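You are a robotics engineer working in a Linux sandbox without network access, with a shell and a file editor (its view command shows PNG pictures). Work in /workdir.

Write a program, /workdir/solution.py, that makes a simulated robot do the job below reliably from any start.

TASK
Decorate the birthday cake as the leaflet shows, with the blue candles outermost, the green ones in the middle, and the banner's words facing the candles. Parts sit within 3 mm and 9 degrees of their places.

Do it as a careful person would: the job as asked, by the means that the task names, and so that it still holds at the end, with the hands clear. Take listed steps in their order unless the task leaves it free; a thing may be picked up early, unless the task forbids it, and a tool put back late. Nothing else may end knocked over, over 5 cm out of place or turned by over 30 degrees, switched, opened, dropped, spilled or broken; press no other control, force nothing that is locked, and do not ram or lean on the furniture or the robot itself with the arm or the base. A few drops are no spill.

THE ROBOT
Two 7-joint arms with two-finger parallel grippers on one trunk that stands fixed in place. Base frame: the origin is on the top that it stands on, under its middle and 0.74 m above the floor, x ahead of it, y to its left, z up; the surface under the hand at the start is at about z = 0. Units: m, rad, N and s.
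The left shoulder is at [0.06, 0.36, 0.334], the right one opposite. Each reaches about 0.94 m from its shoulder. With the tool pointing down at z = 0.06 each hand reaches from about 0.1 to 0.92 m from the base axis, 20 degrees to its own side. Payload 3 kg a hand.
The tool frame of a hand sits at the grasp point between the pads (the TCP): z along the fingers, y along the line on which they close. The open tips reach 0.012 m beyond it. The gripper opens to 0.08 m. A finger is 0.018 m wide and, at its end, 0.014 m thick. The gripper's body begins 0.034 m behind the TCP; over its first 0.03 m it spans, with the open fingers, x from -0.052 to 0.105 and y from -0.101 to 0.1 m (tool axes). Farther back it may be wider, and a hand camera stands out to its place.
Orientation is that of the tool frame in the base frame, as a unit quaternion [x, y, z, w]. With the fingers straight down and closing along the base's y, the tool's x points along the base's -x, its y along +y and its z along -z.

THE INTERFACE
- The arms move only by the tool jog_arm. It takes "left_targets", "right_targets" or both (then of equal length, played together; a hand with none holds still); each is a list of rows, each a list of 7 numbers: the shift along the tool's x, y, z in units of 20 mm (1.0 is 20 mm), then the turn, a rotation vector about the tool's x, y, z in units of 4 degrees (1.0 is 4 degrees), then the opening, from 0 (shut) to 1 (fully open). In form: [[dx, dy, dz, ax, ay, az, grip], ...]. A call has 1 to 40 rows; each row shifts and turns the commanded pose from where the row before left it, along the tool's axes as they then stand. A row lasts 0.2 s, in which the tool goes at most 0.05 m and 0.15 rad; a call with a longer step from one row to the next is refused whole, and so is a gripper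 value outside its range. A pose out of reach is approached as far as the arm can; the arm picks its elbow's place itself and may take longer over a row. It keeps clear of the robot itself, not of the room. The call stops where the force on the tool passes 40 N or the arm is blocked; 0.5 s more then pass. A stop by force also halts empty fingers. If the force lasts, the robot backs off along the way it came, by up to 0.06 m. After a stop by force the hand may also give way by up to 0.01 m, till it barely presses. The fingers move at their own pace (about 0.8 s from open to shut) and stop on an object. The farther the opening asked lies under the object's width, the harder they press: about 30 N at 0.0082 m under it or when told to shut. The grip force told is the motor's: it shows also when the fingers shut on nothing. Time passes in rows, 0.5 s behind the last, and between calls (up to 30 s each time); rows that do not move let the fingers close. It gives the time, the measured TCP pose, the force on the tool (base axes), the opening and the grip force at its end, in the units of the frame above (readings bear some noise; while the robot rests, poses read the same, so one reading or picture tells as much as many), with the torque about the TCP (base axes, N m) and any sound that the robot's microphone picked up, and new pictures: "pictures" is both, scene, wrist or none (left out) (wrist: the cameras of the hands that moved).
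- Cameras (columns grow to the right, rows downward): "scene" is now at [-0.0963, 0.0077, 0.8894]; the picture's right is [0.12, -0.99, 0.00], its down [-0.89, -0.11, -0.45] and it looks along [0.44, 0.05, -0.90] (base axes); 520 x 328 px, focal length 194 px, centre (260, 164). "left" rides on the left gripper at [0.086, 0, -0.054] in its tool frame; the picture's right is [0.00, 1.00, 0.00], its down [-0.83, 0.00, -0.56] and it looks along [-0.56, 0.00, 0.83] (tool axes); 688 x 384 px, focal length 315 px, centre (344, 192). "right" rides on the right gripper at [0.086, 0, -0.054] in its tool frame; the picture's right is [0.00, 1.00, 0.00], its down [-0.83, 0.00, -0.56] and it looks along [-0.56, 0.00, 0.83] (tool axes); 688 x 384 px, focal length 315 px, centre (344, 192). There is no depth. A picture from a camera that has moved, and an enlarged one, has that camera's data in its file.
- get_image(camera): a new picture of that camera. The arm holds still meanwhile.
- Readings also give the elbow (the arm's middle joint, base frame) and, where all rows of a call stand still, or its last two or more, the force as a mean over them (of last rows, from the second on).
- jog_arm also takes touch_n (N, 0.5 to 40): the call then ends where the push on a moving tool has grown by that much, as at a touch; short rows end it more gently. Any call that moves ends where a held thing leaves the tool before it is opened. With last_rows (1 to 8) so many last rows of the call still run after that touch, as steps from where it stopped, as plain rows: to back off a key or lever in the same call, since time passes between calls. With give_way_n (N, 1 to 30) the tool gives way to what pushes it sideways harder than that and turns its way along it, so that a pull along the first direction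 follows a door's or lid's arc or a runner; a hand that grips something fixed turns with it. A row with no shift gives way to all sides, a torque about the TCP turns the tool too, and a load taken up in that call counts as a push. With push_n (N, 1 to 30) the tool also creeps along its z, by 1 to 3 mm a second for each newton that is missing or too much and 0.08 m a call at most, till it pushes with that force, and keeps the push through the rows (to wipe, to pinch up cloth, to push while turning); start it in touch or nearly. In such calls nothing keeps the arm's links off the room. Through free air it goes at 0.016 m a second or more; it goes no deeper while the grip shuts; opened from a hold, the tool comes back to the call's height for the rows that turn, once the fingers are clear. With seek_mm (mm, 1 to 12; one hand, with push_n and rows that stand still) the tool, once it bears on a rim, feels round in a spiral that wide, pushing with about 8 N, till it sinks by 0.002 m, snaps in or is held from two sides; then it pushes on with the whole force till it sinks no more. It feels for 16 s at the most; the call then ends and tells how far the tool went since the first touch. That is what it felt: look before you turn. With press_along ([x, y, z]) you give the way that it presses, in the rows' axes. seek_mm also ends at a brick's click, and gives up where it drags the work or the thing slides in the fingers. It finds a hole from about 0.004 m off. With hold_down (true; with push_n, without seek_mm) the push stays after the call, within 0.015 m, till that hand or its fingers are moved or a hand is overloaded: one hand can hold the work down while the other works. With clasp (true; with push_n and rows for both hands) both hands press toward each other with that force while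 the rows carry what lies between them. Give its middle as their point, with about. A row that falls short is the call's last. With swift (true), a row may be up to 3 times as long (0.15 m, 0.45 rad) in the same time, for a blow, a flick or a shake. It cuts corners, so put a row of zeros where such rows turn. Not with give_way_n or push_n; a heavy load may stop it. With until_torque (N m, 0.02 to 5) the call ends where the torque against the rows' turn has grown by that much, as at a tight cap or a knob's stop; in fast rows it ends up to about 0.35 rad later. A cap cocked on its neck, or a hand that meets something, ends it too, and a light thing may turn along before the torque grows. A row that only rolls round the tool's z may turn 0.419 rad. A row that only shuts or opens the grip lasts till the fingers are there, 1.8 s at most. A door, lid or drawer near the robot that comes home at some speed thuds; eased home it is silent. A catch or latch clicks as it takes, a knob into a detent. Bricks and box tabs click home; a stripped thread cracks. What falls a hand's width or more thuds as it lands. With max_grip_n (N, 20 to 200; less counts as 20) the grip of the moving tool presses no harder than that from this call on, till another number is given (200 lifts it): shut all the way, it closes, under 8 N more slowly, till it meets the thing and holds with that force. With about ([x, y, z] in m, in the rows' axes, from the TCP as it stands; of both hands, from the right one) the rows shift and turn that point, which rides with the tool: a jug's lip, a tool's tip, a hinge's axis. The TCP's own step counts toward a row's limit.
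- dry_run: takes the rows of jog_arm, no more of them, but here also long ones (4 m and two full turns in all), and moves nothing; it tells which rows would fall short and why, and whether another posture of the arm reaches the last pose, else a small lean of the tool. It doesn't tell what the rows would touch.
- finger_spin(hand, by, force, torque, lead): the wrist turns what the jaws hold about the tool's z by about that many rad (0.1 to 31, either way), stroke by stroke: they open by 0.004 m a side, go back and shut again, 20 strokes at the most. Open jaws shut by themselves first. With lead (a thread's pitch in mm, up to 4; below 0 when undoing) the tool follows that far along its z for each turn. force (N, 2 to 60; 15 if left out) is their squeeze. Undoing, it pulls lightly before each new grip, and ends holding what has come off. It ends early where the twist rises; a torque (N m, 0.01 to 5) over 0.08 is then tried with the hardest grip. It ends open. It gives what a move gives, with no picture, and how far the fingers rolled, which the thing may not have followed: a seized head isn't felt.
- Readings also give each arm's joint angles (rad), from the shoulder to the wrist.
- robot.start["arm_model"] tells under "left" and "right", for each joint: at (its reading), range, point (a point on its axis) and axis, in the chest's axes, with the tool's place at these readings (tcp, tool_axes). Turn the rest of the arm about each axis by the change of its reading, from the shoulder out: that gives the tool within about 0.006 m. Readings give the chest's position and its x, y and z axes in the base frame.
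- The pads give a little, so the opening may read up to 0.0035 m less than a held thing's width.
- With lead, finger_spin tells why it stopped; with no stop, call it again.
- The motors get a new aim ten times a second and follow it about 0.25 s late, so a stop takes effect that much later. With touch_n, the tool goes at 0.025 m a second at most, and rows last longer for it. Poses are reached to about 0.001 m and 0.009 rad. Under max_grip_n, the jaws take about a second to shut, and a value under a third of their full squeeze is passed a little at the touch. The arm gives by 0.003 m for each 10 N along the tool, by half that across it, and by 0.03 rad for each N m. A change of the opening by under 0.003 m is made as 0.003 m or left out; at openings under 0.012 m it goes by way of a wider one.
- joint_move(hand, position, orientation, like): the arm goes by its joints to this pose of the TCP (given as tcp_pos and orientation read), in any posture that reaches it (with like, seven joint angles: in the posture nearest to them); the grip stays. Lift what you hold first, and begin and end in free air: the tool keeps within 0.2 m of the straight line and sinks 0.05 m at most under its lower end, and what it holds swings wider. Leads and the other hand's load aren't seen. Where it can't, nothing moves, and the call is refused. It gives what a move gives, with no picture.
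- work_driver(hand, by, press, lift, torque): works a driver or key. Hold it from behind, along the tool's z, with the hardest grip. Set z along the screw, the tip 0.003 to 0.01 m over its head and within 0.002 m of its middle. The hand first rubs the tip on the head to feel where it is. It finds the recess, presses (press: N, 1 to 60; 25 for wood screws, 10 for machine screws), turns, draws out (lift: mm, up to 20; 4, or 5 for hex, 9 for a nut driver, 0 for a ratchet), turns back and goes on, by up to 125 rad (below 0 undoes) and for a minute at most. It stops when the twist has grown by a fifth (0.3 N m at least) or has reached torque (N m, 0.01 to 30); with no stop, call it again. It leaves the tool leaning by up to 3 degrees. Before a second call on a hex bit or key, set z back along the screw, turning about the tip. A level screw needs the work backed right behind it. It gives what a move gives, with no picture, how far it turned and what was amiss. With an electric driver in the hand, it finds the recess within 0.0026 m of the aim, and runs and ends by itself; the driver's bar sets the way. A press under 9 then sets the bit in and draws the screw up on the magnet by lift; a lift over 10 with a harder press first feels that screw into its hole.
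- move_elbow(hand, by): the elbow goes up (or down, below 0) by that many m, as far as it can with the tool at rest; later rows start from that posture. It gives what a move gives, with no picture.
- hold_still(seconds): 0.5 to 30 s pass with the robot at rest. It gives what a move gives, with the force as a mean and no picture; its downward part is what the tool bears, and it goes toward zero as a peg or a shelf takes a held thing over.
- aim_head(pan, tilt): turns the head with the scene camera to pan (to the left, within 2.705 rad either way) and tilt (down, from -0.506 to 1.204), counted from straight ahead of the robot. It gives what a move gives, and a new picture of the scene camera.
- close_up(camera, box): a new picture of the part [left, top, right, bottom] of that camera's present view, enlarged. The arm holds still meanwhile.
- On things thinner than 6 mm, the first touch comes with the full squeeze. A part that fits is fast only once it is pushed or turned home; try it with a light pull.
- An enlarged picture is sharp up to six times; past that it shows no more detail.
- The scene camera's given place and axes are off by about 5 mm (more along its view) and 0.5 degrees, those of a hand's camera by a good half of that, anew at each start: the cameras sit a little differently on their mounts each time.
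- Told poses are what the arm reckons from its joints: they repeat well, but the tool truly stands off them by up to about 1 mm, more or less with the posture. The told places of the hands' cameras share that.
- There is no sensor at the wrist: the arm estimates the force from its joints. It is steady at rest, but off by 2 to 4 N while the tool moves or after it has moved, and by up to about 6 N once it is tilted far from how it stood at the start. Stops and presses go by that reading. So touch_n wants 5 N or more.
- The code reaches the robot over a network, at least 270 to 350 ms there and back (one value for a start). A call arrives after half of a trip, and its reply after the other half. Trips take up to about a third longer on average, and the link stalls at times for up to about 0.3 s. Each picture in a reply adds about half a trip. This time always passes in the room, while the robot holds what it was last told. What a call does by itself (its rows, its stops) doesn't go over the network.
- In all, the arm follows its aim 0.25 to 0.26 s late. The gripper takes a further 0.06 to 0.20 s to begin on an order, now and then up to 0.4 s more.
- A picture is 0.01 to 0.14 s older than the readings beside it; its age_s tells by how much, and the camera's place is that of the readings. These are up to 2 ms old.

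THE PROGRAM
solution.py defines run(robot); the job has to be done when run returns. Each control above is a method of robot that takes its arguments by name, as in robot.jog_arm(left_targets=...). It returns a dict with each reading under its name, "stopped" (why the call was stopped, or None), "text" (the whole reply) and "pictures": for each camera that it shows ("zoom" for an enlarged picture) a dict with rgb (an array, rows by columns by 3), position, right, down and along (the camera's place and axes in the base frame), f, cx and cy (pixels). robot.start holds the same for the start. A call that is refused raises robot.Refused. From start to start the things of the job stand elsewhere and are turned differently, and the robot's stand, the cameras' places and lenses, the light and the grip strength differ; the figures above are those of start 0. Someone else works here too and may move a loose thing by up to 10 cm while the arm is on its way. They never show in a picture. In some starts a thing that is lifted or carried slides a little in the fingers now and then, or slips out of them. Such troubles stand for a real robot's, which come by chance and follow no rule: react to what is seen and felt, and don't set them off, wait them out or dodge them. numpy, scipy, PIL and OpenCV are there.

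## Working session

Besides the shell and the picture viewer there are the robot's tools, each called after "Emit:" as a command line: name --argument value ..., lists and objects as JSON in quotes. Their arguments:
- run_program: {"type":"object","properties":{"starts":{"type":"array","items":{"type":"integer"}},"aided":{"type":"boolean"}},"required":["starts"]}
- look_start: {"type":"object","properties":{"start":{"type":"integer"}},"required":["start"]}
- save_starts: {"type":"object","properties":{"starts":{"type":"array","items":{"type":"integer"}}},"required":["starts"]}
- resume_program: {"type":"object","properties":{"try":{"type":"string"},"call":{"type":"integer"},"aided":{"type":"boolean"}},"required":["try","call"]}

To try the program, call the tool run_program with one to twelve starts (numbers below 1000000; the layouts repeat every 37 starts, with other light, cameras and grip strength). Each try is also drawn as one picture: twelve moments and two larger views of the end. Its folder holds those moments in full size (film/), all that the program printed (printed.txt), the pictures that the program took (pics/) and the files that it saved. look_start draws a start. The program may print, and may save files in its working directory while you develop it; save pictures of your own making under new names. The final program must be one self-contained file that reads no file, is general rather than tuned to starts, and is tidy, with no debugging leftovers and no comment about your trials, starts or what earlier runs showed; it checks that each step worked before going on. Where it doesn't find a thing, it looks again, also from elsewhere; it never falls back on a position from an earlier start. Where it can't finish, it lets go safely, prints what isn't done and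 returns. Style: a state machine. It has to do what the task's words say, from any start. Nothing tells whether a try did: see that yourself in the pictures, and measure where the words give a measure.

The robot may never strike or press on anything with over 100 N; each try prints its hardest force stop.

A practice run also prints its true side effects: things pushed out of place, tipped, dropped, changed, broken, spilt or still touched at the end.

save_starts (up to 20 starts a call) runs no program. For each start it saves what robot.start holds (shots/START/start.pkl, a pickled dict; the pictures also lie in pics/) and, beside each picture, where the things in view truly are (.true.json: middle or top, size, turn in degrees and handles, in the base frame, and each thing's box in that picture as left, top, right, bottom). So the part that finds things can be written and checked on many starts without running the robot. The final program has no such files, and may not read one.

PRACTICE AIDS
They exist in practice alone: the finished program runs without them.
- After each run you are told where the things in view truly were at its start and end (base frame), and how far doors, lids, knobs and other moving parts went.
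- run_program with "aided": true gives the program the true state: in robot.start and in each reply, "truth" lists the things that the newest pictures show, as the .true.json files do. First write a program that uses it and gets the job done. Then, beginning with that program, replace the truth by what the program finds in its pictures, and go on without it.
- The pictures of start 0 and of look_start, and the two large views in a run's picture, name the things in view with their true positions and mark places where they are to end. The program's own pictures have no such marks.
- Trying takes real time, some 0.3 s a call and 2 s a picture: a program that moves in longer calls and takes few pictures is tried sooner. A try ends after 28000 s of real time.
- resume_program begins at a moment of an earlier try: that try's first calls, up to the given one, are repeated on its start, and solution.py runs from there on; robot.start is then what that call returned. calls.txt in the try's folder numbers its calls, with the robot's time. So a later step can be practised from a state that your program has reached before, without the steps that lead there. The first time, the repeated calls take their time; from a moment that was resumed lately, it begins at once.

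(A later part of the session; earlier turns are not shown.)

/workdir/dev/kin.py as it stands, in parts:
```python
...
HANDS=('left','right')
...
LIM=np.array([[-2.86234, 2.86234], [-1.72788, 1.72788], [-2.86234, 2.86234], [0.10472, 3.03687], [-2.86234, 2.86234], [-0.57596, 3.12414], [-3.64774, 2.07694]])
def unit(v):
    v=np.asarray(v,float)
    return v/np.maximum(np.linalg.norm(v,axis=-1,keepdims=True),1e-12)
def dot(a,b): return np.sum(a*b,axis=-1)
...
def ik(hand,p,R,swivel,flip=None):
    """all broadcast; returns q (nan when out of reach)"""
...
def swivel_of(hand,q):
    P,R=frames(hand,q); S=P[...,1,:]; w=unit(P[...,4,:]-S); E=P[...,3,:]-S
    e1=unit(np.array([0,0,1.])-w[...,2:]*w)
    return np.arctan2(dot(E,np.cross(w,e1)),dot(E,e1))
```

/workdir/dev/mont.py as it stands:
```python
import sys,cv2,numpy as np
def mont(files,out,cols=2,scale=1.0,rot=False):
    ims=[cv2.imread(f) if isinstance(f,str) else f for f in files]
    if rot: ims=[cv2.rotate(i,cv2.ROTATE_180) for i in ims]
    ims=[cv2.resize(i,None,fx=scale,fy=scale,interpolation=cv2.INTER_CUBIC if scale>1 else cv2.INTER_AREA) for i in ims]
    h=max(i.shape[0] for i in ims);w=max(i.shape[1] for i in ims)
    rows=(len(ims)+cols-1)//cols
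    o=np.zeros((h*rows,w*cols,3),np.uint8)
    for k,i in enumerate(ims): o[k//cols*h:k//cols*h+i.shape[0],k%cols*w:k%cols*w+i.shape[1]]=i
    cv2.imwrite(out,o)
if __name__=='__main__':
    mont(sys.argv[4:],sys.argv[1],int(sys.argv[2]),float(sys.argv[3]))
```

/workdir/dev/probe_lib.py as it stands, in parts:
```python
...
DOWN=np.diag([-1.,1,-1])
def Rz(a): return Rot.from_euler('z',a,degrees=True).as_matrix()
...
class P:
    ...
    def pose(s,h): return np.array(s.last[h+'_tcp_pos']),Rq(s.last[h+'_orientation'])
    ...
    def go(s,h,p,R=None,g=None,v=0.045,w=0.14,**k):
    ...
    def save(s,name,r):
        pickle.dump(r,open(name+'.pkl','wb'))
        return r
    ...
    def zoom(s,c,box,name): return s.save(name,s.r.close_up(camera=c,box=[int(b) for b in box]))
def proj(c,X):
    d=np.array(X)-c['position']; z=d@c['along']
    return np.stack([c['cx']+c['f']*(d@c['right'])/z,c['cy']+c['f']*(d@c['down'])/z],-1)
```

```bash
cd /workdir; cat > dev/probe2.py <<'E'
import time
CAM_P=np.array([.086,0,-.054]); CAM_R=np.array([[0,1,0],[-.8266,0,-.5628],[-.5628,0,.8266]]).T
def lookpose(target,d,dist,upv):
    d=unit(d); dn=unit(np.array(upv)-dot(np.array(upv),d)*d)*-1
    Rc=np.stack([np.cross(dn,d),dn,d],-1); R=Rc@CAM_R.T
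    R=Rot.from_matrix(R).as_matrix()
    return np.array(target)-dist*d-R@CAM_P,R
def best_q(h,p,R,q0,sw0=0):
    sw=np.radians(np.arange(-80,81,5)); q=ik(h,p,R,sw)
    m=np.minimum(q-LIM[:,0],LIM[:,1]-q).min(1)
    c=np.abs(sw-sw0)+5*np.maximum(0,.3-m); c[~(m>0.02)]=np.inf
    i=np.argmin(c)
    return (q[i],sw[i]) if np.isfinite(c[i]) else (None,None)
def jm(s,h,p,R,sw0=0):
    q,sw=best_q(h,p,R,None,sw0)
    if q is None: print('no ik',h,p); return
    t=time.time();t0=s.last['time']
    try: s.last=s.r.joint_move(hand=h,position=[float(x) for x in p],orientation=[float(x) for x in Rot.from_matrix(R).as_quat()],like=[float(x) for x in q])
    except s.r.Refused as e: print('refused',e); return
    p1,R1=s.pose(h); q1=np.array(s.last[h+'_joint angles'])
    print(h,'jm',np.round(p,3),'err',np.round((p1-p)*1000,1),'ang',round(np.degrees(Rot.from_matrix(R1.T@R).magnitude()),2),s.last['stopped'],'dq',np.round(q1-q,2),'sw',np.round(np.degrees([sw,swivel_of(h,q1)])),'sim',round(s.last['time']-t0,1),'real',round(time.time()-t,1))
    return s.last
def zoomat(s,h,X,half,name):
    p,R=s.pose(h); c=dict(position=p+R@CAM_P,right=R@CAM_R[:,0],down=R@CAM_R[:,1],along=R@CAM_R[:,2],f=314.8,cx=344,cy=192)
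    u,v=proj(c,X); u=np.clip(u,half*1.79,688-half*1.79); v=np.clip(v,half,384-half)
    t=time.time()
    r=s.zoom(h,[u-half*1.79,v-half,u+half*1.79,v+half],name); r['pose']={k:s.pose(k) for k in HANDS}; r['q']={k:s.last[k+'_joint angles'] for k in HANDS}; s.save(name,r)
    print('zoom',name,round(time.time()-t,1),r['pictures']['zoom']['f'])
    return r
E
cat > dev/p2.py <<'E'
def run(robot):
    s=P(robot)
    T=np.array([0.42,-0.1,0.38])
    jm(s,'left',[0.42,0.25,0.38],DOWN)
    print(s.last['text'])
    jm(s,'right',T,DOWN)
    jm(s,'left',*lookpose(T+[0,0,.07],[0,-1,0],0.3,[0,0,-1]))
    zoomat(s,'left',T+[0,0,.07],192,'rh0')
    jm(s,'right',T,Rz(90)@DOWN)
    zoomat(s,'left',T+[0,0,.07],192,'rh90')
    zoomat(s,'left',T+[0,0,.01],50,'rh90z')
    jm(s,'right',T,Rz(40)@DOWN)
    zoomat(s,'left',T+[0,0,.01],50,'rh40z')
    zoomat(s,'right',s.pose('right')[0]+s.pose('right')[1][:,1]*.045,60,'pad')
    s.go('right',T,g=0); s.last=robot.hold_still(seconds=1); print(s.last['text'])
    zoomat(s,'right',s.pose('right')[0],60,'padshut')
    s.go('right',T,g=1)
    jm(s,'right',[0.4,-0.35,0.38],DOWN)
    T=np.array([0.42,0.15,0.38])
    jm(s,'left',T,DOWN)
    jm(s,'right',*lookpose(T+[0,0,.07],[0,1,0],0.3,[0,0,-1]))
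    zoomat(s,'right',T+[0,0,.07],192,'lh0')
    jm(s,'right',[0.4,-0.35,0.38],DOWN)
    # loose parts
    X=np.array([0.514,0.323,0.013]); Y=np.array([0.541,0.245,0.02])
    jm(s,'left',*lookpose(X,[0,0,-1],0.17,[-1,0,0]))
    zoomat(s,'left',X,32,'h_top'); zoomat(s,'left',Y,32,'r_top')
    jm(s,'left',*lookpose(X,[1,0,-1],0.17,[-1,0,0]))
    zoomat(s,'left',X,32,'h_s'); zoomat(s,'left',Y,32,'r_s')
    jm(s,'left',[0.42,0.25,0.3],DOWN)
    C=np.array([0.323,-0.055,0.085])
    for i,d in enumerate(([0,0,-1],[.6,0,-1],[0,-.6,-1])):
        jm(s,'left',*lookpose(C,d,0.22,[-1,0,0]))
        zoomat(s,'left',C,160,f'cake{i}')
    jm(s,'left',*lookpose(C,[0,0,-1],0.15,[-1,0,0]))
    zoomat(s,'left',C+[-.045,.06,0],32,'hole_post')
    zoomat(s,'left',C+[.02,0,0],32,'hole_rose')
    jm(s,'left',[0.42,0.25,0.38],DOWN)
    jm(s,'right',*lookpose([0.36,-0.305,0.05],[0,0,-1],0.27,[-1,0,0]))
    zoomat(s,'right',[0.334,-0.305,0.04],130,'st_top')
    zoomat(s,'right',[0.36,-0.25,0.05],32,'st_top1')
    zoomat(s,'right',[0.403,-0.274,0.05],32,'st_top2')
    jm(s,'right',*lookpose([0.40,-0.305,0.08],[1,0,-1.0],0.25,[-1,0,0]))
    zoomat(s,'right',[0.38,-0.305,0.06],130,'st_s')
    zoomat(s,'right',[0.403,-0.274,0.04],32,'st_s1')
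    zoomat(s,'right',[0.398,-0.226,0.13],40,'st_s2')
    zoomat(s,'right',[0.311,-0.247,0.06],40,'st_s3')
E
cat dev/probe_lib.py dev/kin.py dev/probe2.py dev/p2.py > solution.py
```

```text
(no output)
```

Emit:
run_program --starts '[1]' --aided true

```text
start 1: the program ran to its end; ended at 64 s after 44 calls; force stops 0; side effects: none; picture: runs/004_start1/film.png
truly, at the start (base frame, m): birthday cake middle [0.323, -0.055, 0.047], turned 92.0 degrees; sugar rose middle [0.541, 0.245, 0.02], turned 155.0 degrees; sugar rose middle [0.221, 0.282, 0.02], turned -101.0 degrees; sugar rose middle [0.169, 0.238, 0.02], turned 17.0 degrees; candle holder middle [0.514, 0.323, 0.013], turned 10.0 degrees; striped banner post middle [0.398, -0.226, 0.081], turned -87.0 degrees; striped banner post middle [0.406, -0.377, 0.081], turned -87.0 degrees; birthday banner middle [0.36, -0.305, 0.038], turned -87.0 degrees; gold star middle [0.403, -0.274, 0.048], turned -87.0 degrees; gold star middle [0.406, -0.33, 0.048], turned -87.0 degrees; cake leaflet middle [0.578, -0.045, 0.133], turned -88.0 degrees; rose stand middle [0.342, 0.203, 0.015], turned -96.0 degrees; candle stand middle [0.334, -0.306, 0.026], turned -87.0 degrees
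truly, at the end (base frame, m): birthday cake middle [0.266, -0.059, 0.047], turned 92.0 degrees; sugar rose middle [0.541, 0.245, 0.02], turned 155.0 degrees; sugar rose middle [0.221, 0.282, 0.02], turned -101.0 degrees; sugar rose middle [0.169, 0.238, 0.02], turned 17.0 degrees; candle holder middle [0.514, 0.323, 0.013], turned 10.0 degrees; blue candle middle [0.314, -0.307, 0.043], turned -87.0 degrees; yellow candle middle [0.266, -0.25, 0.043], turned -87.0 degrees; green candle middle [0.273, -0.369, 0.043], turned -87.0 degrees; green candle middle [0.311, -0.247, 0.043], turned -87.0 degrees; yellow candle middle [0.318, -0.367, 0.043], turned -87.0 degrees; blue candle middle [0.269, -0.31, 0.043], turned -87.0 degrees; striped banner post middle [0.398, -0.226, 0.081], turned -87.0 degrees; striped banner post middle [0.406, -0.377, 0.081], turned -87.0 degrees; birthday banner middle [0.36, -0.305, 0.038], turned -87.0 degrees; gold star middle [0.403, -0.274, 0.048], turned -87.0 degrees; gold star middle [0.406, -0.33, 0.048], turned -87.0 degrees
.2
right go [ 0.42 -0.1   0.38] err [-0.3 -0.9  0.1] ang 0.0 None F [0.9, 0.5, -0.3] open 0.0799 t 22.1 q [0.593, -0.349, 0.026, 2.316, 0.01, 1.176, -0.08]
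right jm [ 0.4  -0.35  0.38] err [ 0.  -0.1 -0.6] ang 0.34 None dq [ 0.   -0.   -0.    0.    0.   -0.01  0.  ] sw [0. 0.] sim 1.9 real 2.2
left jm [0.42 0.15 0.38] err [-0.1 -0.2  0.1] ang 0.16 None dq [-0.01  0.    0.01 -0.    0.    0.   -0.  ] sw [0. 0.] sim 4.0 real 4.3
right jm [ 0.42  -0.057  0.491] err [0.  0.3 0. ] ang 0.27 None dq [ 0.02 -0.   -0.01  0.   -0.01 -0.01  0.01] sw [0. 0.] sim 3.2 real 4.8
zoom lh0 2.1 314.8
right jm [ 0.4  -0.35  0.38] err [ 0.1 -0.1  0.5] ang 0.32 None dq [-0.    0.    0.   -0.    0.    0.01  0.  ] sw [ 0. -0.] sim 3.7 real 3.9
left jm [0.555 0.323 0.09 ] err [-16.2 -53.6  82.8] ang 9.14 stopped (left hand): the arm was blocked (hand on something outside); the commanded pose is now the measured one dq [ 0.11 -0.26  0.01  0.16 -0.01 -0.04  0.11] sw [ 0. -0.] sim 3.4 real 5.1
zoom h_top 1.2 1883.1
zoom r_top 1.4 1883.1
left jm [0.488 0.323 0.096] err [0.2 0.6 0.1] ang 0.3 None dq [-0.    0.    0.01  0.    0.03 -0.   -0.02] sw [ 0. -0.] sim 3.7 real 3.5
zoom h_s 1.6 1888.6
zoom r_s 1.2 1883.1
left jm [0.42 0.25 0.3 ] err [-0.6 -0.5  0.7] ang 0.53 None dq [-0.03 -0.01  0.04  0.    0.02 -0.01 -0.01] sw [0. 1.] sim 3.2 real 2.9
left jm [ 0.364 -0.055  0.212] err [-0.4 -0.9 -0.1] ang 0.25 None dq [-0.03  0.    0.03 -0.   -0.01  0.    0.01] sw [ 0. -1.] sim 2.4 real 3.4
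zoom cake0 1.7 377.7
left jm [ 0.293 -0.055  0.215] err [-0.2  0.4 -0.2] ang 0.19 None dq [-0.1  -0.    0.1   0.    0.01  0.   -0.  ] sw [0. 0.] sim 2.3 real 2.3
zoom cake1 1.3 377.7
left jm [0.364 0.01  0.194] err [ 0.   0.3 -0.1] ang 0.07 None dq [ 0.06  0.   -0.06 -0.    0.01  0.   -0.  ] sw [0. 0.] sim 3.0 real 2.8
zoom cake2 1.7 377.7
left jm [ 0.364 -0.055  0.142] err [ 0.3  0.2 -0.1] ang 0.23 None dq [-0.02  0.    0.02 -0.   -0.01 -0.    0.  ] sw [ 0. -0.] sim 2.3 real 3.3
zoom hole_post 1.3 1883.1
zoom hole_rose 1.3 1888.6
left jm [0.42 0.25 0.38] err [ 0.   0.2 -0.2] ang 0.38 None dq [-0.01 -0.    0.01  0.    0.   -0.01 -0.  ] sw [0. 0.] sim 3.7 real 2.9
right jm [ 0.401 -0.305  0.227] err [ 0.2  0.1 -0.2] ang 0.26 None dq [-0.05 -0.    0.05  0.    0.    0.   -0.  ] sw [ 0. -0.] sim 1.9 real 2.7
zoom st_top 1.3 464.7
zoom st_top1 1.3 1888.6
zoom st_top2 1.2 1883.1
no ik right [ 0.3177867  -0.305       0.21976637]
zoom st_s 1.4 464.9
zoom st_s1 1.3 1883.1
zoom st_s2 1.3 1510.9
zoom st_s3 1.1 1510.9
```

```bash
cd /workdir; cat $(ls -d runs/*|tail -1)/printed.txt
```

```text
left jm [0.42 0.25 0.38] err [ 0.   0.1 -0.4] ang 0.16 None dq [-0.01 -0.    0.    0.    0.   -0.   -0.01] sw [0. 0.] sim 2.2 real 3.6
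time: 2.2
left_tcp_pos: [0.42, 0.2501, 0.3796]
left_orientation: [0.0, 1.0, -0.001, 0.001]
left_contact_force: [0.9, -1.4, 0.6]
left_moment: [0.35, 0.09, 0.09]
left_opening: 0.0801
left_gripper_force: 0.1
left_joint angles: [0.288, -0.567, 0.005, 2.499, 0.005, 1.208, 0.291]
left_elbow: [-0.0361, 0.3881, 0.645]
right_tcp_pos: [0.4344, -0.5119, 0.3371]
right_orientation: [-0.002, 1.0, 0.0, -0.001]
right_contact_force: [-0.2, 0.1, -0.3]
right_moment: [-0.03, -0.07, 0.02]
right_opening: 0.0801
right_gripper_force: 0.0
right_joint angles: [-0.382, -0.442, -0.003, 2.51, -0.002, 1.075, -0.387]
right_elbow: [0.0039, -0.3381, 0.6549]
chest position: [0.0, -0.0001, 0.334]
chest axes: [[1.0, 0.0002, 0.0], [-0.0002, 1.0, 0.0], [0.0, 0.0, 1.0]]
head pan, tilt: [-0.023, 1.141]
right jm [ 0.42 -0.1   0.38] err [-0.4  0.4 -0.5] ang 0.32 None dq [-0.03  0.    0.02 -0.    0.    0.   -0.01] sw [ 0. -1.] sim 2.6 real 3.9
left jm [0.42  0.107 0.491] err [-0.4 -0.2 -0.3] ang 0.06 None dq [ 0.02 -0.   -0.01  0.   -0.   -0.01  0.  ] sw [ 0. -1.] sim 3.6 real 5.4
zoom rh0 2.1 314.8
right jm [ 0.42 -0.1   0.38] err [0.1 0.  0.1] ang 0.26 None dq [ 0.03  0.   -0.03 -0.   -0.01  0.    0.01] sw [0. 1.] sim 3.6 real 4.5
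zoom rh90 1.5 314.8
zoom rh90z 1.1 1208.7
right jm [ 0.42 -0.1   0.38] err [ 0.   0.3 -0.1] ang 0.31 None dq [-0.03  0.    0.03 -0.    0.01  0.   -0.  ] sw [ 0. -1.] sim 3.2 real 3.0
zoom rh40z 1.6 1208.7
zoom pad 1.8 1007.2
right go [ 0.42 -0.1   0.38] err [ 0.1  0.2 -0.3] ang 0.04 None F [0.3, 0.4, 0.1] open 0.0 t 18.1 q [0.595, -0.347, 0.028, 2.314, 0.012, 1.175, -0.079]
time: 19.9
left_tcp_pos: [0.4196, 0.1068, 0.4904]
left_orientation: [0.624, 0.625, -0.331, 0.332]
left_contact_force: [1.4, -2.1, 0.0]
left_mean force: [1.26, -2.24, -0.06]
left_moment: [0.08, 0.13, -0.2]
left_opening: 0.0801
left_gripper_force: 0.1
left_joint angles: [0.325, -0.588, -0.014, 2.449, 1.031, 1.152, -1.648]
left_elbow: [-0.0411, 0.395, 0.643]
right_tcp_pos: [0.4201, -0.0998, 0.3798]
right_orientation: [-0.34, 0.94, 0.001, -0.001]
right_contact_force: [0.3, 0.4, 0.1]
right_mean force: [0.26, 0.35, 0.13]
right_moment: [0.07, 0.08, 0.09]
right_opening: 0.0
right_gripper_force: 30.2
right_joint angles: [0.595, -0.347, 0.028, 2.314, 0.012, 1.175, -0.079]
right_elbow: [0.0341, -0.375, 0.659]
chest position: [0.0, -0.0001, 0.334]
chest axes: [[1.0, 0.0, 0.0], [0.0, 1.0, 0.0], [0.0, 0.0, 1.0]]
head pan, tilt: [-0.023, 1.141]
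zoom padshut 1.2 1007.2
right go [ 0.42 -0.1   0.38] err [-0.3 -0.9  0.1] ang 0.0 None F [0.9, 0.5, -0.3] open 0.0799 t 22.1 q [0.593, -0.349, 0.026, 2.316, 0.01, 1.176, -0.08]
right jm [ 0.4  -0.35  0.38] err [ 0.  -0.1 -0.6] ang 0.34 None dq [ 0.   -0.   -0.    0.    0.   -0.01  0.  ] sw [0. 0.] sim 1.9 real 2.2
left jm [0.42 0.15 0.38] err [-0.1 -0.2  0.1] ang 0.16 None dq [-0.01  0.    0.01 -0.    0.    0.   -0.  ] sw [0. 0.] sim 4.0 real 4.3
right jm [ 0.42  -0.057  0.491] err [0.  0.3 0. ] ang 0.27 None dq [ 0.02 -0.   -0.01  0.   -0.01 -0.01  0.01] sw [0. 0.] sim 3.2 real 4.8
zoom lh0 2.1 314.8
right jm [ 0.4  -0.35  0.38] err [ 0.1 -0.1  0.5] ang 0.32 None dq [-0.    0.    0.   -0.    0.    0.01  0.  ] sw [ 0. -0.] sim 3.7 real 3.9
left jm [0.555 0.323 0.09 ] err [-16.2 -53.6  82.8] ang 9.14 stopped (left hand): the arm was blocked (hand on something outside); the commanded pose is now the measured one dq [ 0.11 -0.26  0.01  0.16 -0.01 -0.04  0.11] sw [ 0. -0.] sim 3.4 real 5.1
zoom h_top 1.2 1883.1
zoom r_top 1.4 1883.1
left jm [0.488 0.323 0.096] err [0.2 0.6 0.1] ang 0.3 None dq [-0.    0.    0.01  0.    0.03 -0.   -0.02] sw [ 0. -0.] sim 3.7 real 3.5
zoom h_s 1.6 1888.6
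zoom r_s 1.2 1883.1
left jm [0.42 0.25 0.3 ] err [-0.6 -0.5  0.7] ang 0.53 None dq [-0.03 -0.01  0.04  0.    0.02 -0.01 -0.01] sw [0. 1.] sim 3.2 real 2.9
left jm [ 0.364 -0.055  0.212] err [-0.4 -0.9 -0.1] ang 0.25 None dq [-0.03  0.    0.03 -0.   -0.01  0.    0.01] sw [ 0. -1.] sim 2.4 real 3.4
zoom cake0 1.7 377.7
left jm [ 0.293 -0.055  0.215] err [-0.2  0.4 -0.2] ang 0.19 None dq [-0.1  -0.    0.1   0.    0.01  0.   -0.  ] sw [0. 0.] sim 2.3 real 2.3
zoom cake1 1.3 377.7
left jm [0.364 0.01  0.194] err [ 0.   0.3 -0.1] ang 0.07 None dq [ 0.06  0.   -0.06 -0.    0.01  0.   -0.  ] sw [0. 0.] sim 3.0 real 2.8
zoom cake2 1.7 377.7
left jm [ 0.364 -0.055  0.142] err [ 0.3  0.2 -0.1] ang 0.23 None dq [-0.02  0.    0.02 -0.   -0.01 -0.    0.  ] sw [ 0. -0.] sim 2.3 real 3.3
zoom hole_post 1.3 1883.1
zoom hole_rose 1.3 1888.6
left jm [0.42 0.25 0.38] err [ 0.   0.2 -0.2] ang 0.38 None dq [-0.01 -0.    0.01  0.    0.   -0.01 -0.  ] sw [0. 0.] sim 3.7 real 2.9
right jm [ 0.401 -0.305  0.227] err [ 0.2  0.1 -0.2] ang 0.26 None dq [-0.05 -0.    0.05  0.    0.    0.   -0.  ] sw [ 0. -0.] sim 1.9 real 2.7
zoom st_top 1.3 464.7
zoom st_top1 1.3 1888.6
zoom st_top2 1.2 1883.1
no ik right [ 0.3177867  -0.305       0.21976637]
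zoom st_s 1.4 464.9
zoom st_s1 1.3 1883.1
zoom st_s2 1.3 1510.9
zoom st_s3 1.1 1510.9
```

```bash
cd /workdir; cat > dev/pk.py <<'E'
import pickle,cv2,numpy as np,sys
sys.path.insert(0,'/workdir/dev')
from mont import mont
def load(run,name):
    d=pickle.load(open(f'{run}/{name}.pkl','rb')); c=list(d['pictures'].values())[0]; return d,c
def bgr(c,gain=1.0): return np.clip(c['rgb'][:,:,::-1]*gain,0,255).astype(np.uint8).copy()
if __name__=='__main__':
    run=sys.argv[1]; ims=[]
    for n in sys.argv[3:]:
        d,c=load(run,n); im=bgr(c,1.3); cv2.putText(im,n,(5,20),0,.6,(0,255,255),2); ims.append(im)
    mont(ims,sys.argv[2],2)
E
python3 dev/pk.py runs/004_start1 v/a.png rh0 rh90 rh90z rh40z pad padshut lh0
python3 dev/pk.py runs/004_start1 v/b.png h_top r_top h_s r_s cake0 cake3 2>/dev/null || python3 dev/pk.py runs/004_start1 v/b.png h_top r_top h_s r_s cake0 cake1 hole_post hole_rose
python3 dev/pk.py runs/004_start1 v/c.png st_top st_top1 st_top2 st_s1 st_s2 st_s3
```

```text
(no output)
```

View /workdir/v/a.png

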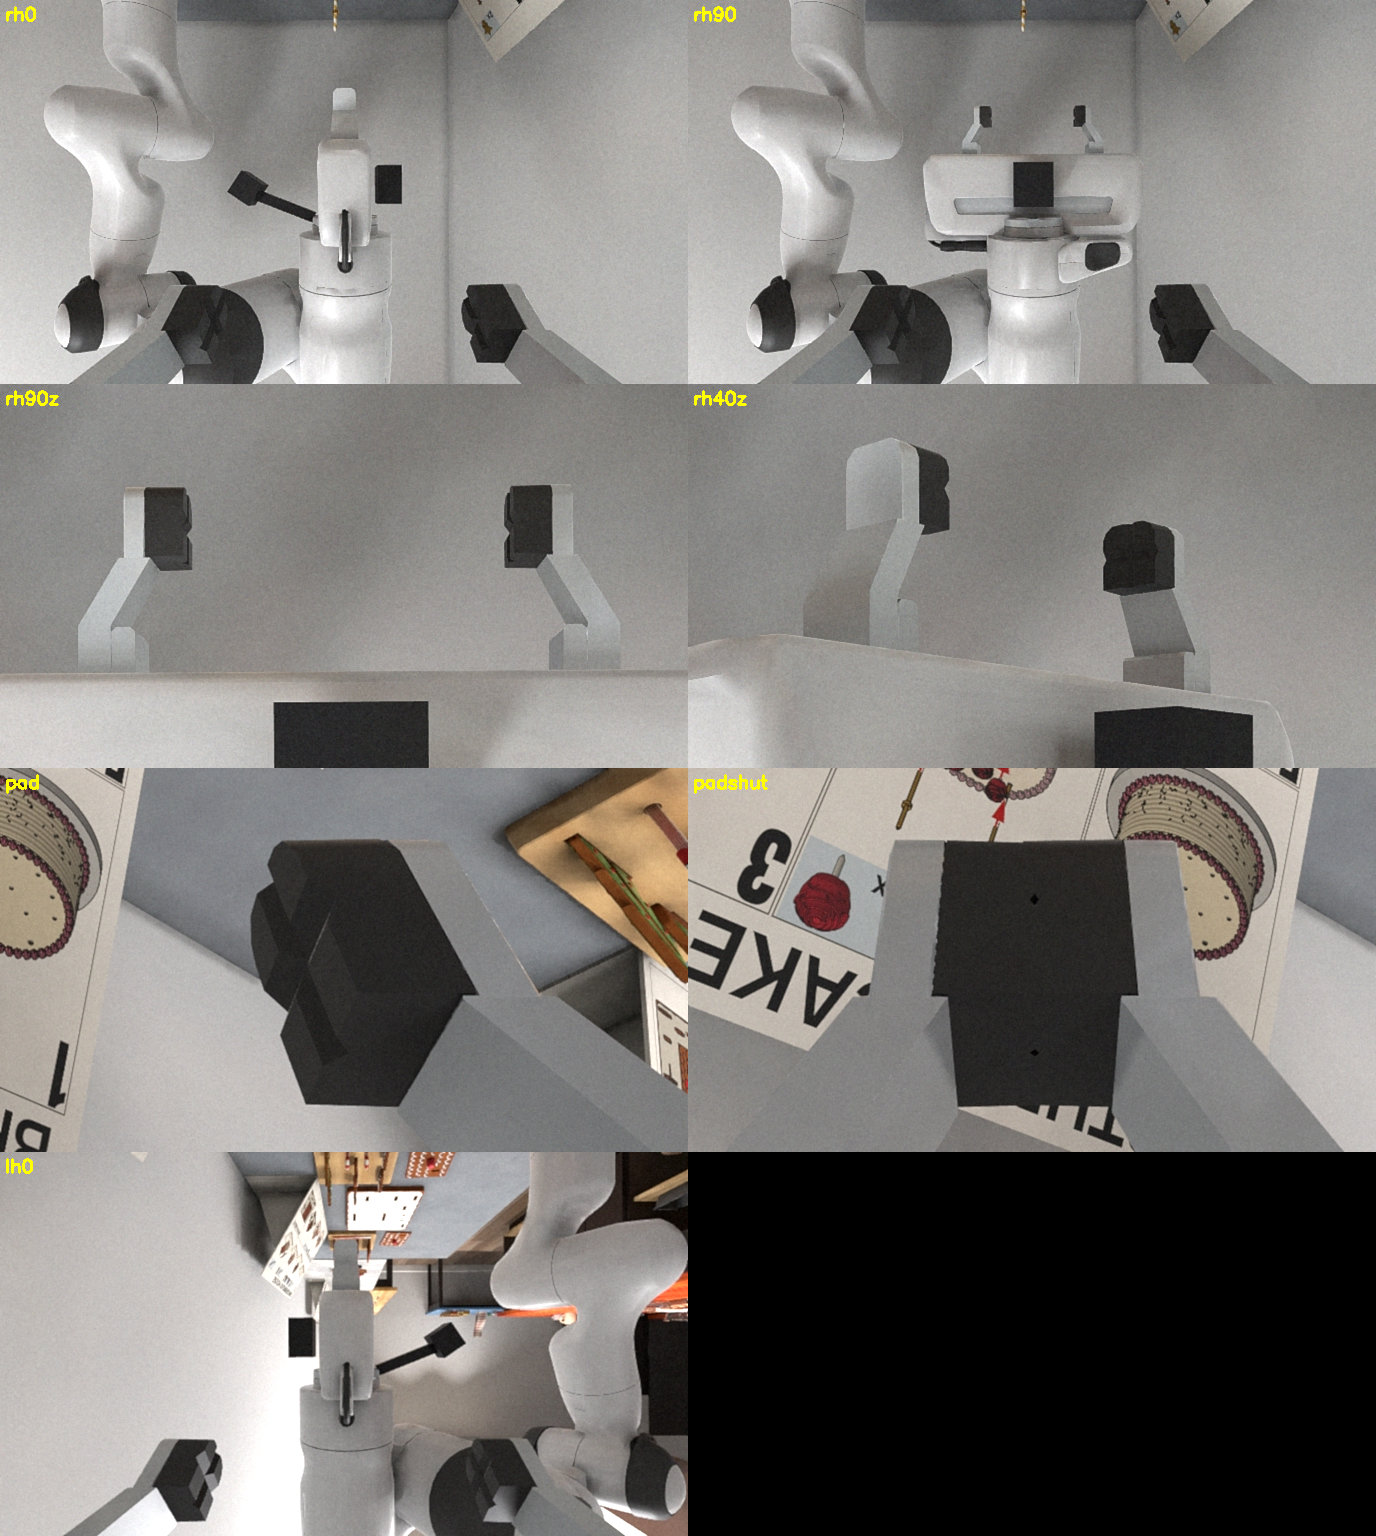

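View /workdir/v/b.png

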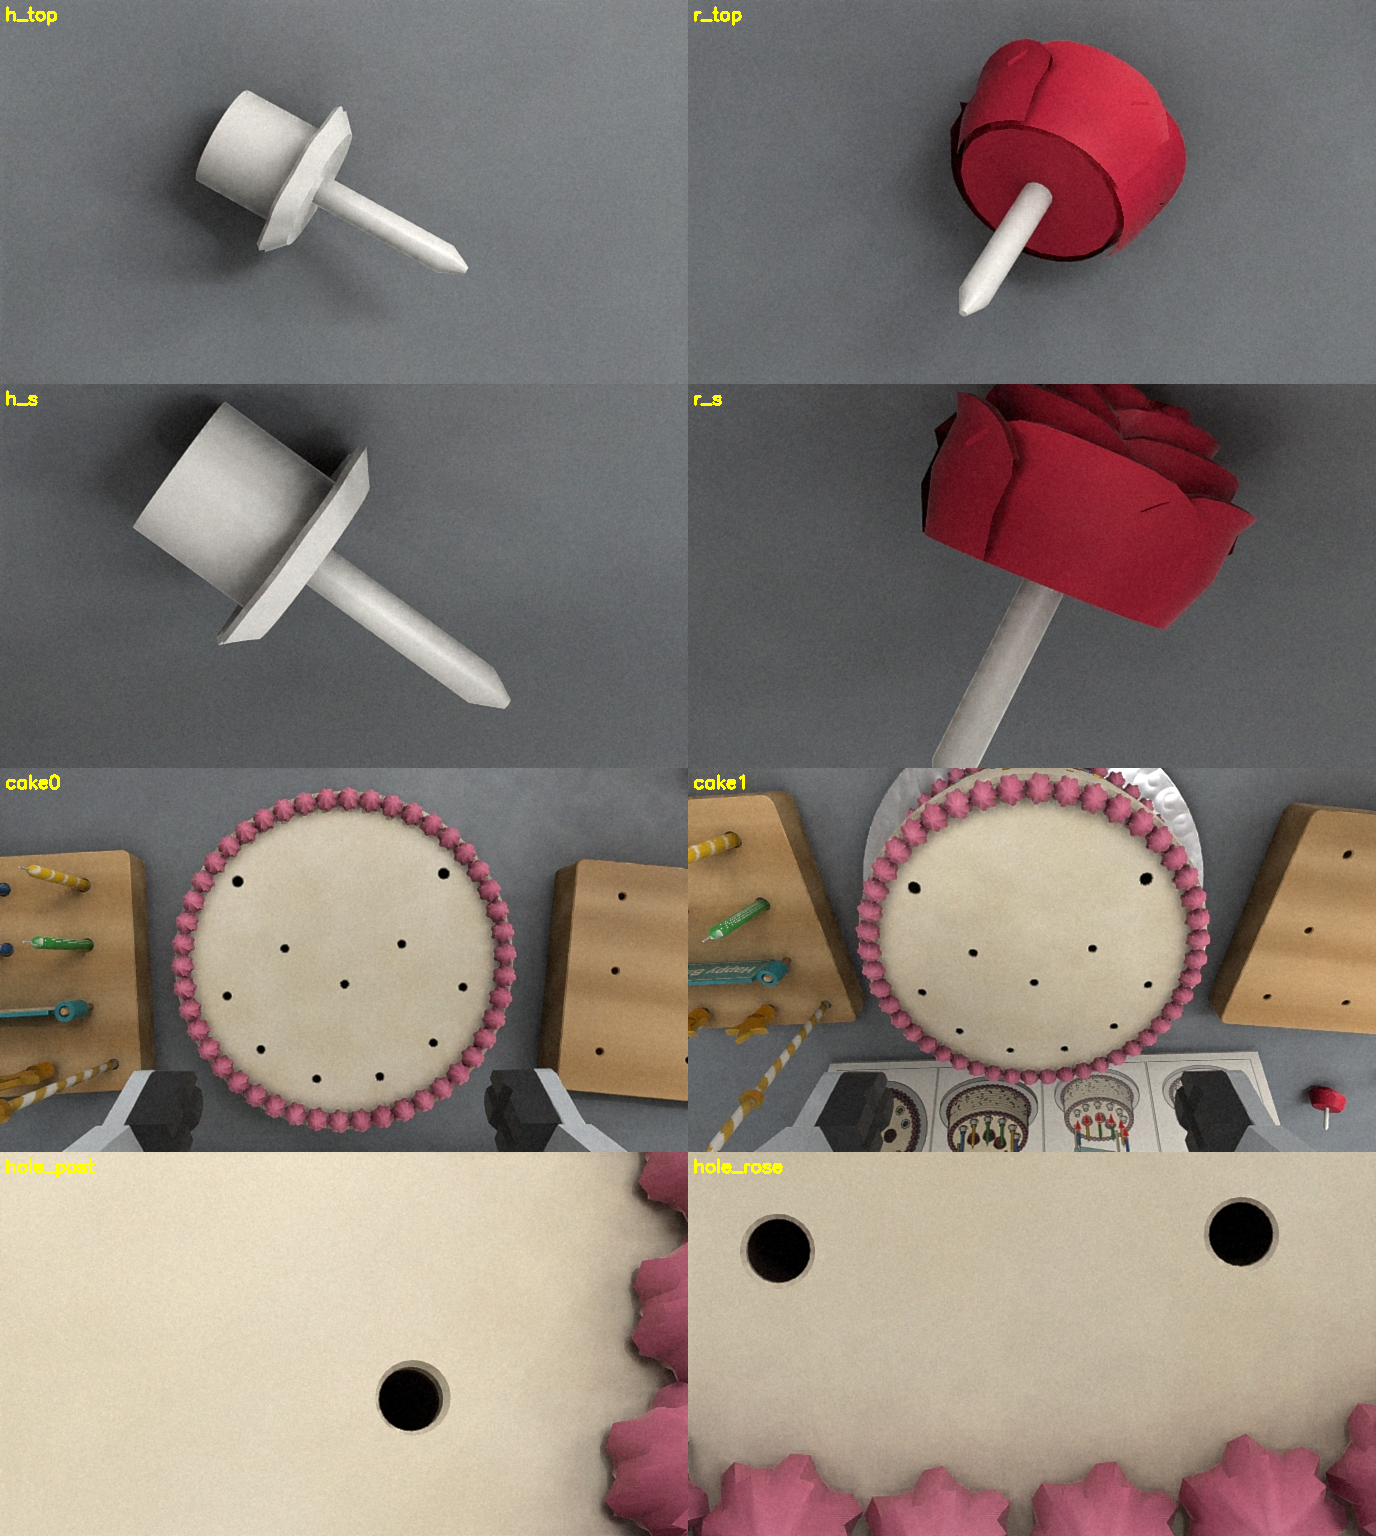

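View /workdir/v/c.png

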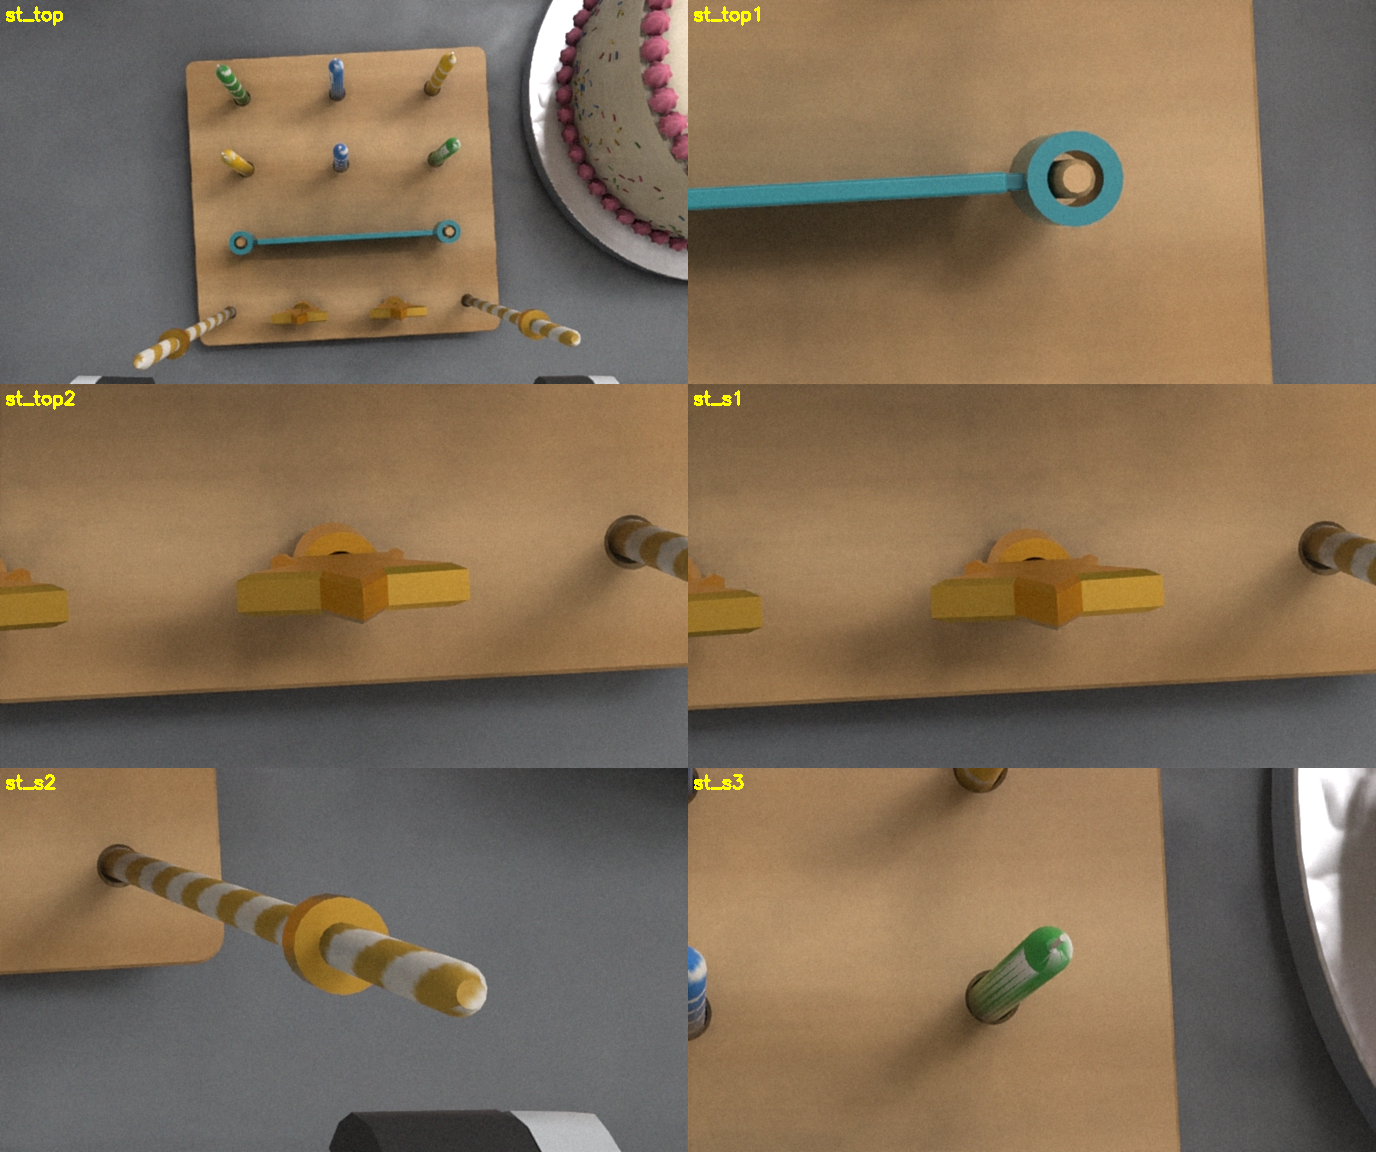

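```bash
cd /workdir; cat > dev/meas.py <<'E'
import sys; sys.path.insert(0,'/workdir/dev')
from pk import *
from kin import *
from probe_lib import proj
def ray(c,u,v): return unit(c['along']+c['right']*(u-c['cx'])/c['f']+c['down']*(v-c['cy'])/c['f'])
def hit(c,u,v,p0,n):
    d=ray(c,u,v); return c['position']+d*dot(np.array(p0)-c['position'],np.array(n))/dot(d,np.array(n))
E
python3 - <<'E'
import sys; sys.path.insert(0,'dev')
from meas import *
run='runs/004_start1'
def tool(name,pts,axis,off):
    d,c=load(run,name); p,R=d['pose']['right']
    for k,(u,v) in pts.items():
        o=off.get(k,0)
        X=hit(c,u,v,p+R[:,axis]*o,R[:,axis]); print(name,k,np.round(R.T@(X-p)*1000,1))
d,c=load(run,'rh0'); p,R=d['pose']['right']; print(R.T@(c['position']-p))
tool('rh0',dict(tip=(344,88),bodyL=(318,150),bodyR=(370,150),bodytop=(344,139),box1=(375,165),box2=(402,165),box3=(402,203),cam1=(228,189),cam2=(243,170),cam3=(267,184),cam4=(253,205),stalk=(315,215),l7a=(299,240),l7b=(392,240),l7c=(392,290)),1,dict(tip=.05,bodyL=.09,bodyR=.09,bodytop=.1,box1=.02,box2=.02,box3=.02,cam1=.012,cam2=.012,cam3=.012,cam4=.012))
d,c=load(run,'rh90'); p,R=d['pose']['right']; print(R.T@(c['position']-p))
tool('rh90',dict(b1=(924-688,160),b2=(1138-688,160),b3=(930-688,235),box1=(1013-688,163),box2=(1053-688,207),grip=(1132-688,250),grip2=(1065-688,282),cable=(928-688,245)),0,dict(b1=-.01,b2=-.01,b3=-.02,box1=-.052,box2=-.052,grip=-.02,grip2=-.03))
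tool('rh90z',dict(a=(124,488-384),b=(145,488-384),c=(186,487-384),d=(192,570-384),e=(124,557-384),f=(78,625-384),g=(78,668-384),h=(148,640-384),g1=(186,507-384),g2=(182,517-384),g3=(186,528-384),r1=(510,486-384),r2=(572,486-384)),0,dict(a=-.009,b=-.009,c=-.009,d=.009,e=-.009,f=-.01,g=-.01,g1=-.009,g2=-.009,g3=-.009,r1=-.009,r2=-.009))
d,c=load(run,'pad'); im=bgr(c,1)[60:350,230:500]; im=np.clip(im*3.5,0,255).astype(np.uint8)
d,c=load(run,'rh40z'); im2=bgr(c,1)[120:230,390:510]; im2=np.clip(im2*3.5,0,255).astype(np.uint8)
d,c=load(run,'lh0'); im3=bgr(c,1)[270:384,440:560]; im3=np.clip(im3*2,0,255).astype(np.uint8)
mont([cv2.resize(im,None,fx=2,fy=2),cv2.resize(im2,None,fx=5,fy=5),cv2.resize(im3,None,fx=5,fy=5)],'v/a.png',3)
E
```

```text
[-0.00160251  0.30055599 -0.07030126]
rh0 tip [-1.  50.  12.2]
rh0 bodyL [ 16.3  90.  -42.4]
rh0 bodyR [-18.5  90.  -42.4]
rh0 bodytop [ -1.1 100.  -36.7]
rh0 box1 [-28.5  20.  -46.5]
rh0 box2 [-52.5  20.  -46.5]
rh0 box3 [-52.5  20.  -80.4]
rh0 cam1 [105.6  12.  -67.8]
rh0 cam2 [ 91.8  12.  -50.3]
rh0 cam3 [ 69.8  12.  -63.2]
rh0 cam4 [ 82.6  12.  -82.4]
rh0 stalk [ 26.9   0.  -92.5]
rh0 l7a [  42.2    0.  -116.4]
rh0 l7b [ -46.6   -0.  -116.4]
rh0 l7c [ -46.6    0.  -164.1]
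[-3.00201679e-01 -1.05037296e-04 -6.97257544e-02]
rh90 b1 [-10.   98.8 -40.1]
rh90 b2 [-10.  -98.4 -41. ]
rh90 b3 [ -20.    90.4 -107.9]
rh90 box1 [-52.   14.4 -47.1]
rh90 box2 [-52.  -17.  -81.9]
rh90 grip [ -20.   -89.4 -122.1]
rh90 grip2 [ -30.   -28.5 -147.5]
rh90 cable [   0.    98.8 -120.2]
rh90z a [-9.  52.5  9.6]
rh90z b [-9.  47.5  9.6]
rh90z c [-9.  37.6  9.8]
rh90z d [ 9.  38.5 -6.5]
rh90z e [-9.  52.6 -7. ]
rh90z f [-10.   63.5 -23.5]
rh90z g [-10.   63.6 -33.8]
rh90z h [  0.   48.4 -25.7]
rh90z g1 [-9.  37.6  5. ]
rh90z g2 [-9.  38.6  2.6]
rh90z g3 [-9.  37.7 -0.1]
rh90z r1 [ -9.  -40.4   9.7]
rh90z r2 [ -9.  -55.4   9.6]
```

View /workdir/v/a.png

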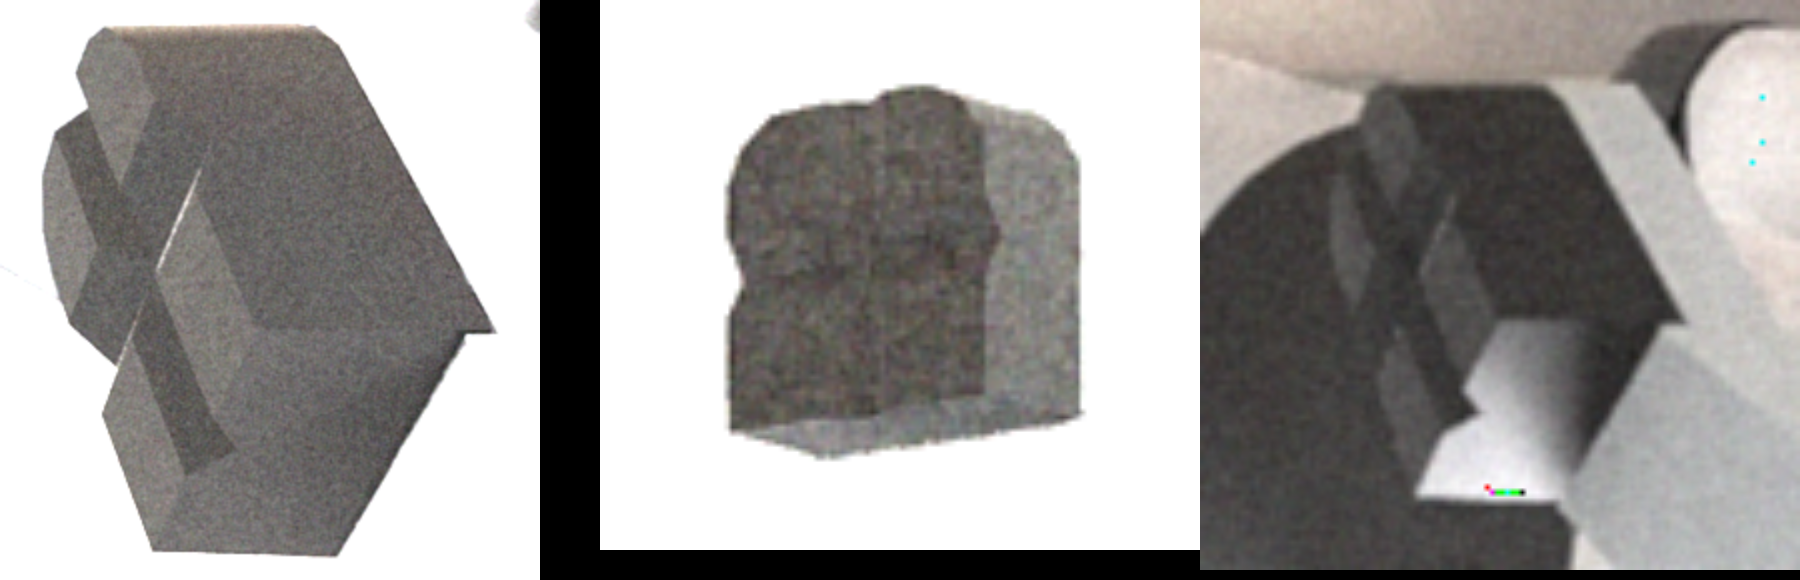

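```bash
cd /workdir; python3 - <<'E'
import sys; sys.path.insert(0,'dev')
from meas import *
d=pickle.load(open('shots/0/start.pkl','rb'))
c=d['pictures']['left']; print('back wall',hit(c,500,132,[0,0,0],[0,0,1]))
c=d['pictures']['right']; print('corner',hit(c,203,191,[0,0,0],[0,0,1]),hit(c,142,2,[0,0,0],[0,0,1]))
c=d['pictures']['scene']; print('rose stand',hit(c,204,155,[0,0,0.03],[0,0,1]),'mast',hit(c,267,240,[0,0,0.0],[0,0,1]),hit(c,267,216,[0,0,0.0],[0,0,1]))
# blocked joint move: on the line?
q0=ik('left',[0.42,0.15,0.38],np.diag([-1.,1,-1]),0.); 
import probe_lib; 
exec(open('dev/probe2.py').read())
p,R=lookpose([0.514,0.323,0.013],[0,0,-1],0.17,[-1,0,0]); q1=ik('left',p,R,0.)
qb=np.array(load('runs/004_start1','h_top')[0]['q']['left'])
print(np.round(q0,2),np.round(q1,2),qb,np.round((qb-q0)/(q1-q0),2))
ims=[]
for s in range(8):
    d=pickle.load(open(f'shots/{s}/start.pkl','rb'))
    for h in HANDS: ims.append(bgr(d['pictures'][h],1.3)[240:,130:560])
mont(ims,'v/a.png',4)
E
```

```text
back wall [0.74378632 0.47893597 0.        ]
corner [ 7.37630655e-01 -5.27034540e-01  5.55111512e-17] [ 0.47892283 -0.53004886  0.        ]
rose stand [0.34485257 0.34778017 0.03      ] mast [-0.0145385  -0.01261548  0.        ] [ 0.08639643 -0.00193932  0.        ]
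[ 0.53 -0.43 -0.    2.39  0.    1.18  0.53] [ 0.06  0.55 -0.    1.92  0.04  1.27  0.04] [0.171 0.291 0.007 2.073 0.023 1.229 0.15 ] [ 7.70000000e-01  7.40000000e-01 -3.36268772e+14  6.70000000e-01
  6.30000000e-01  5.30000000e-01  7.80000000e-01]
```

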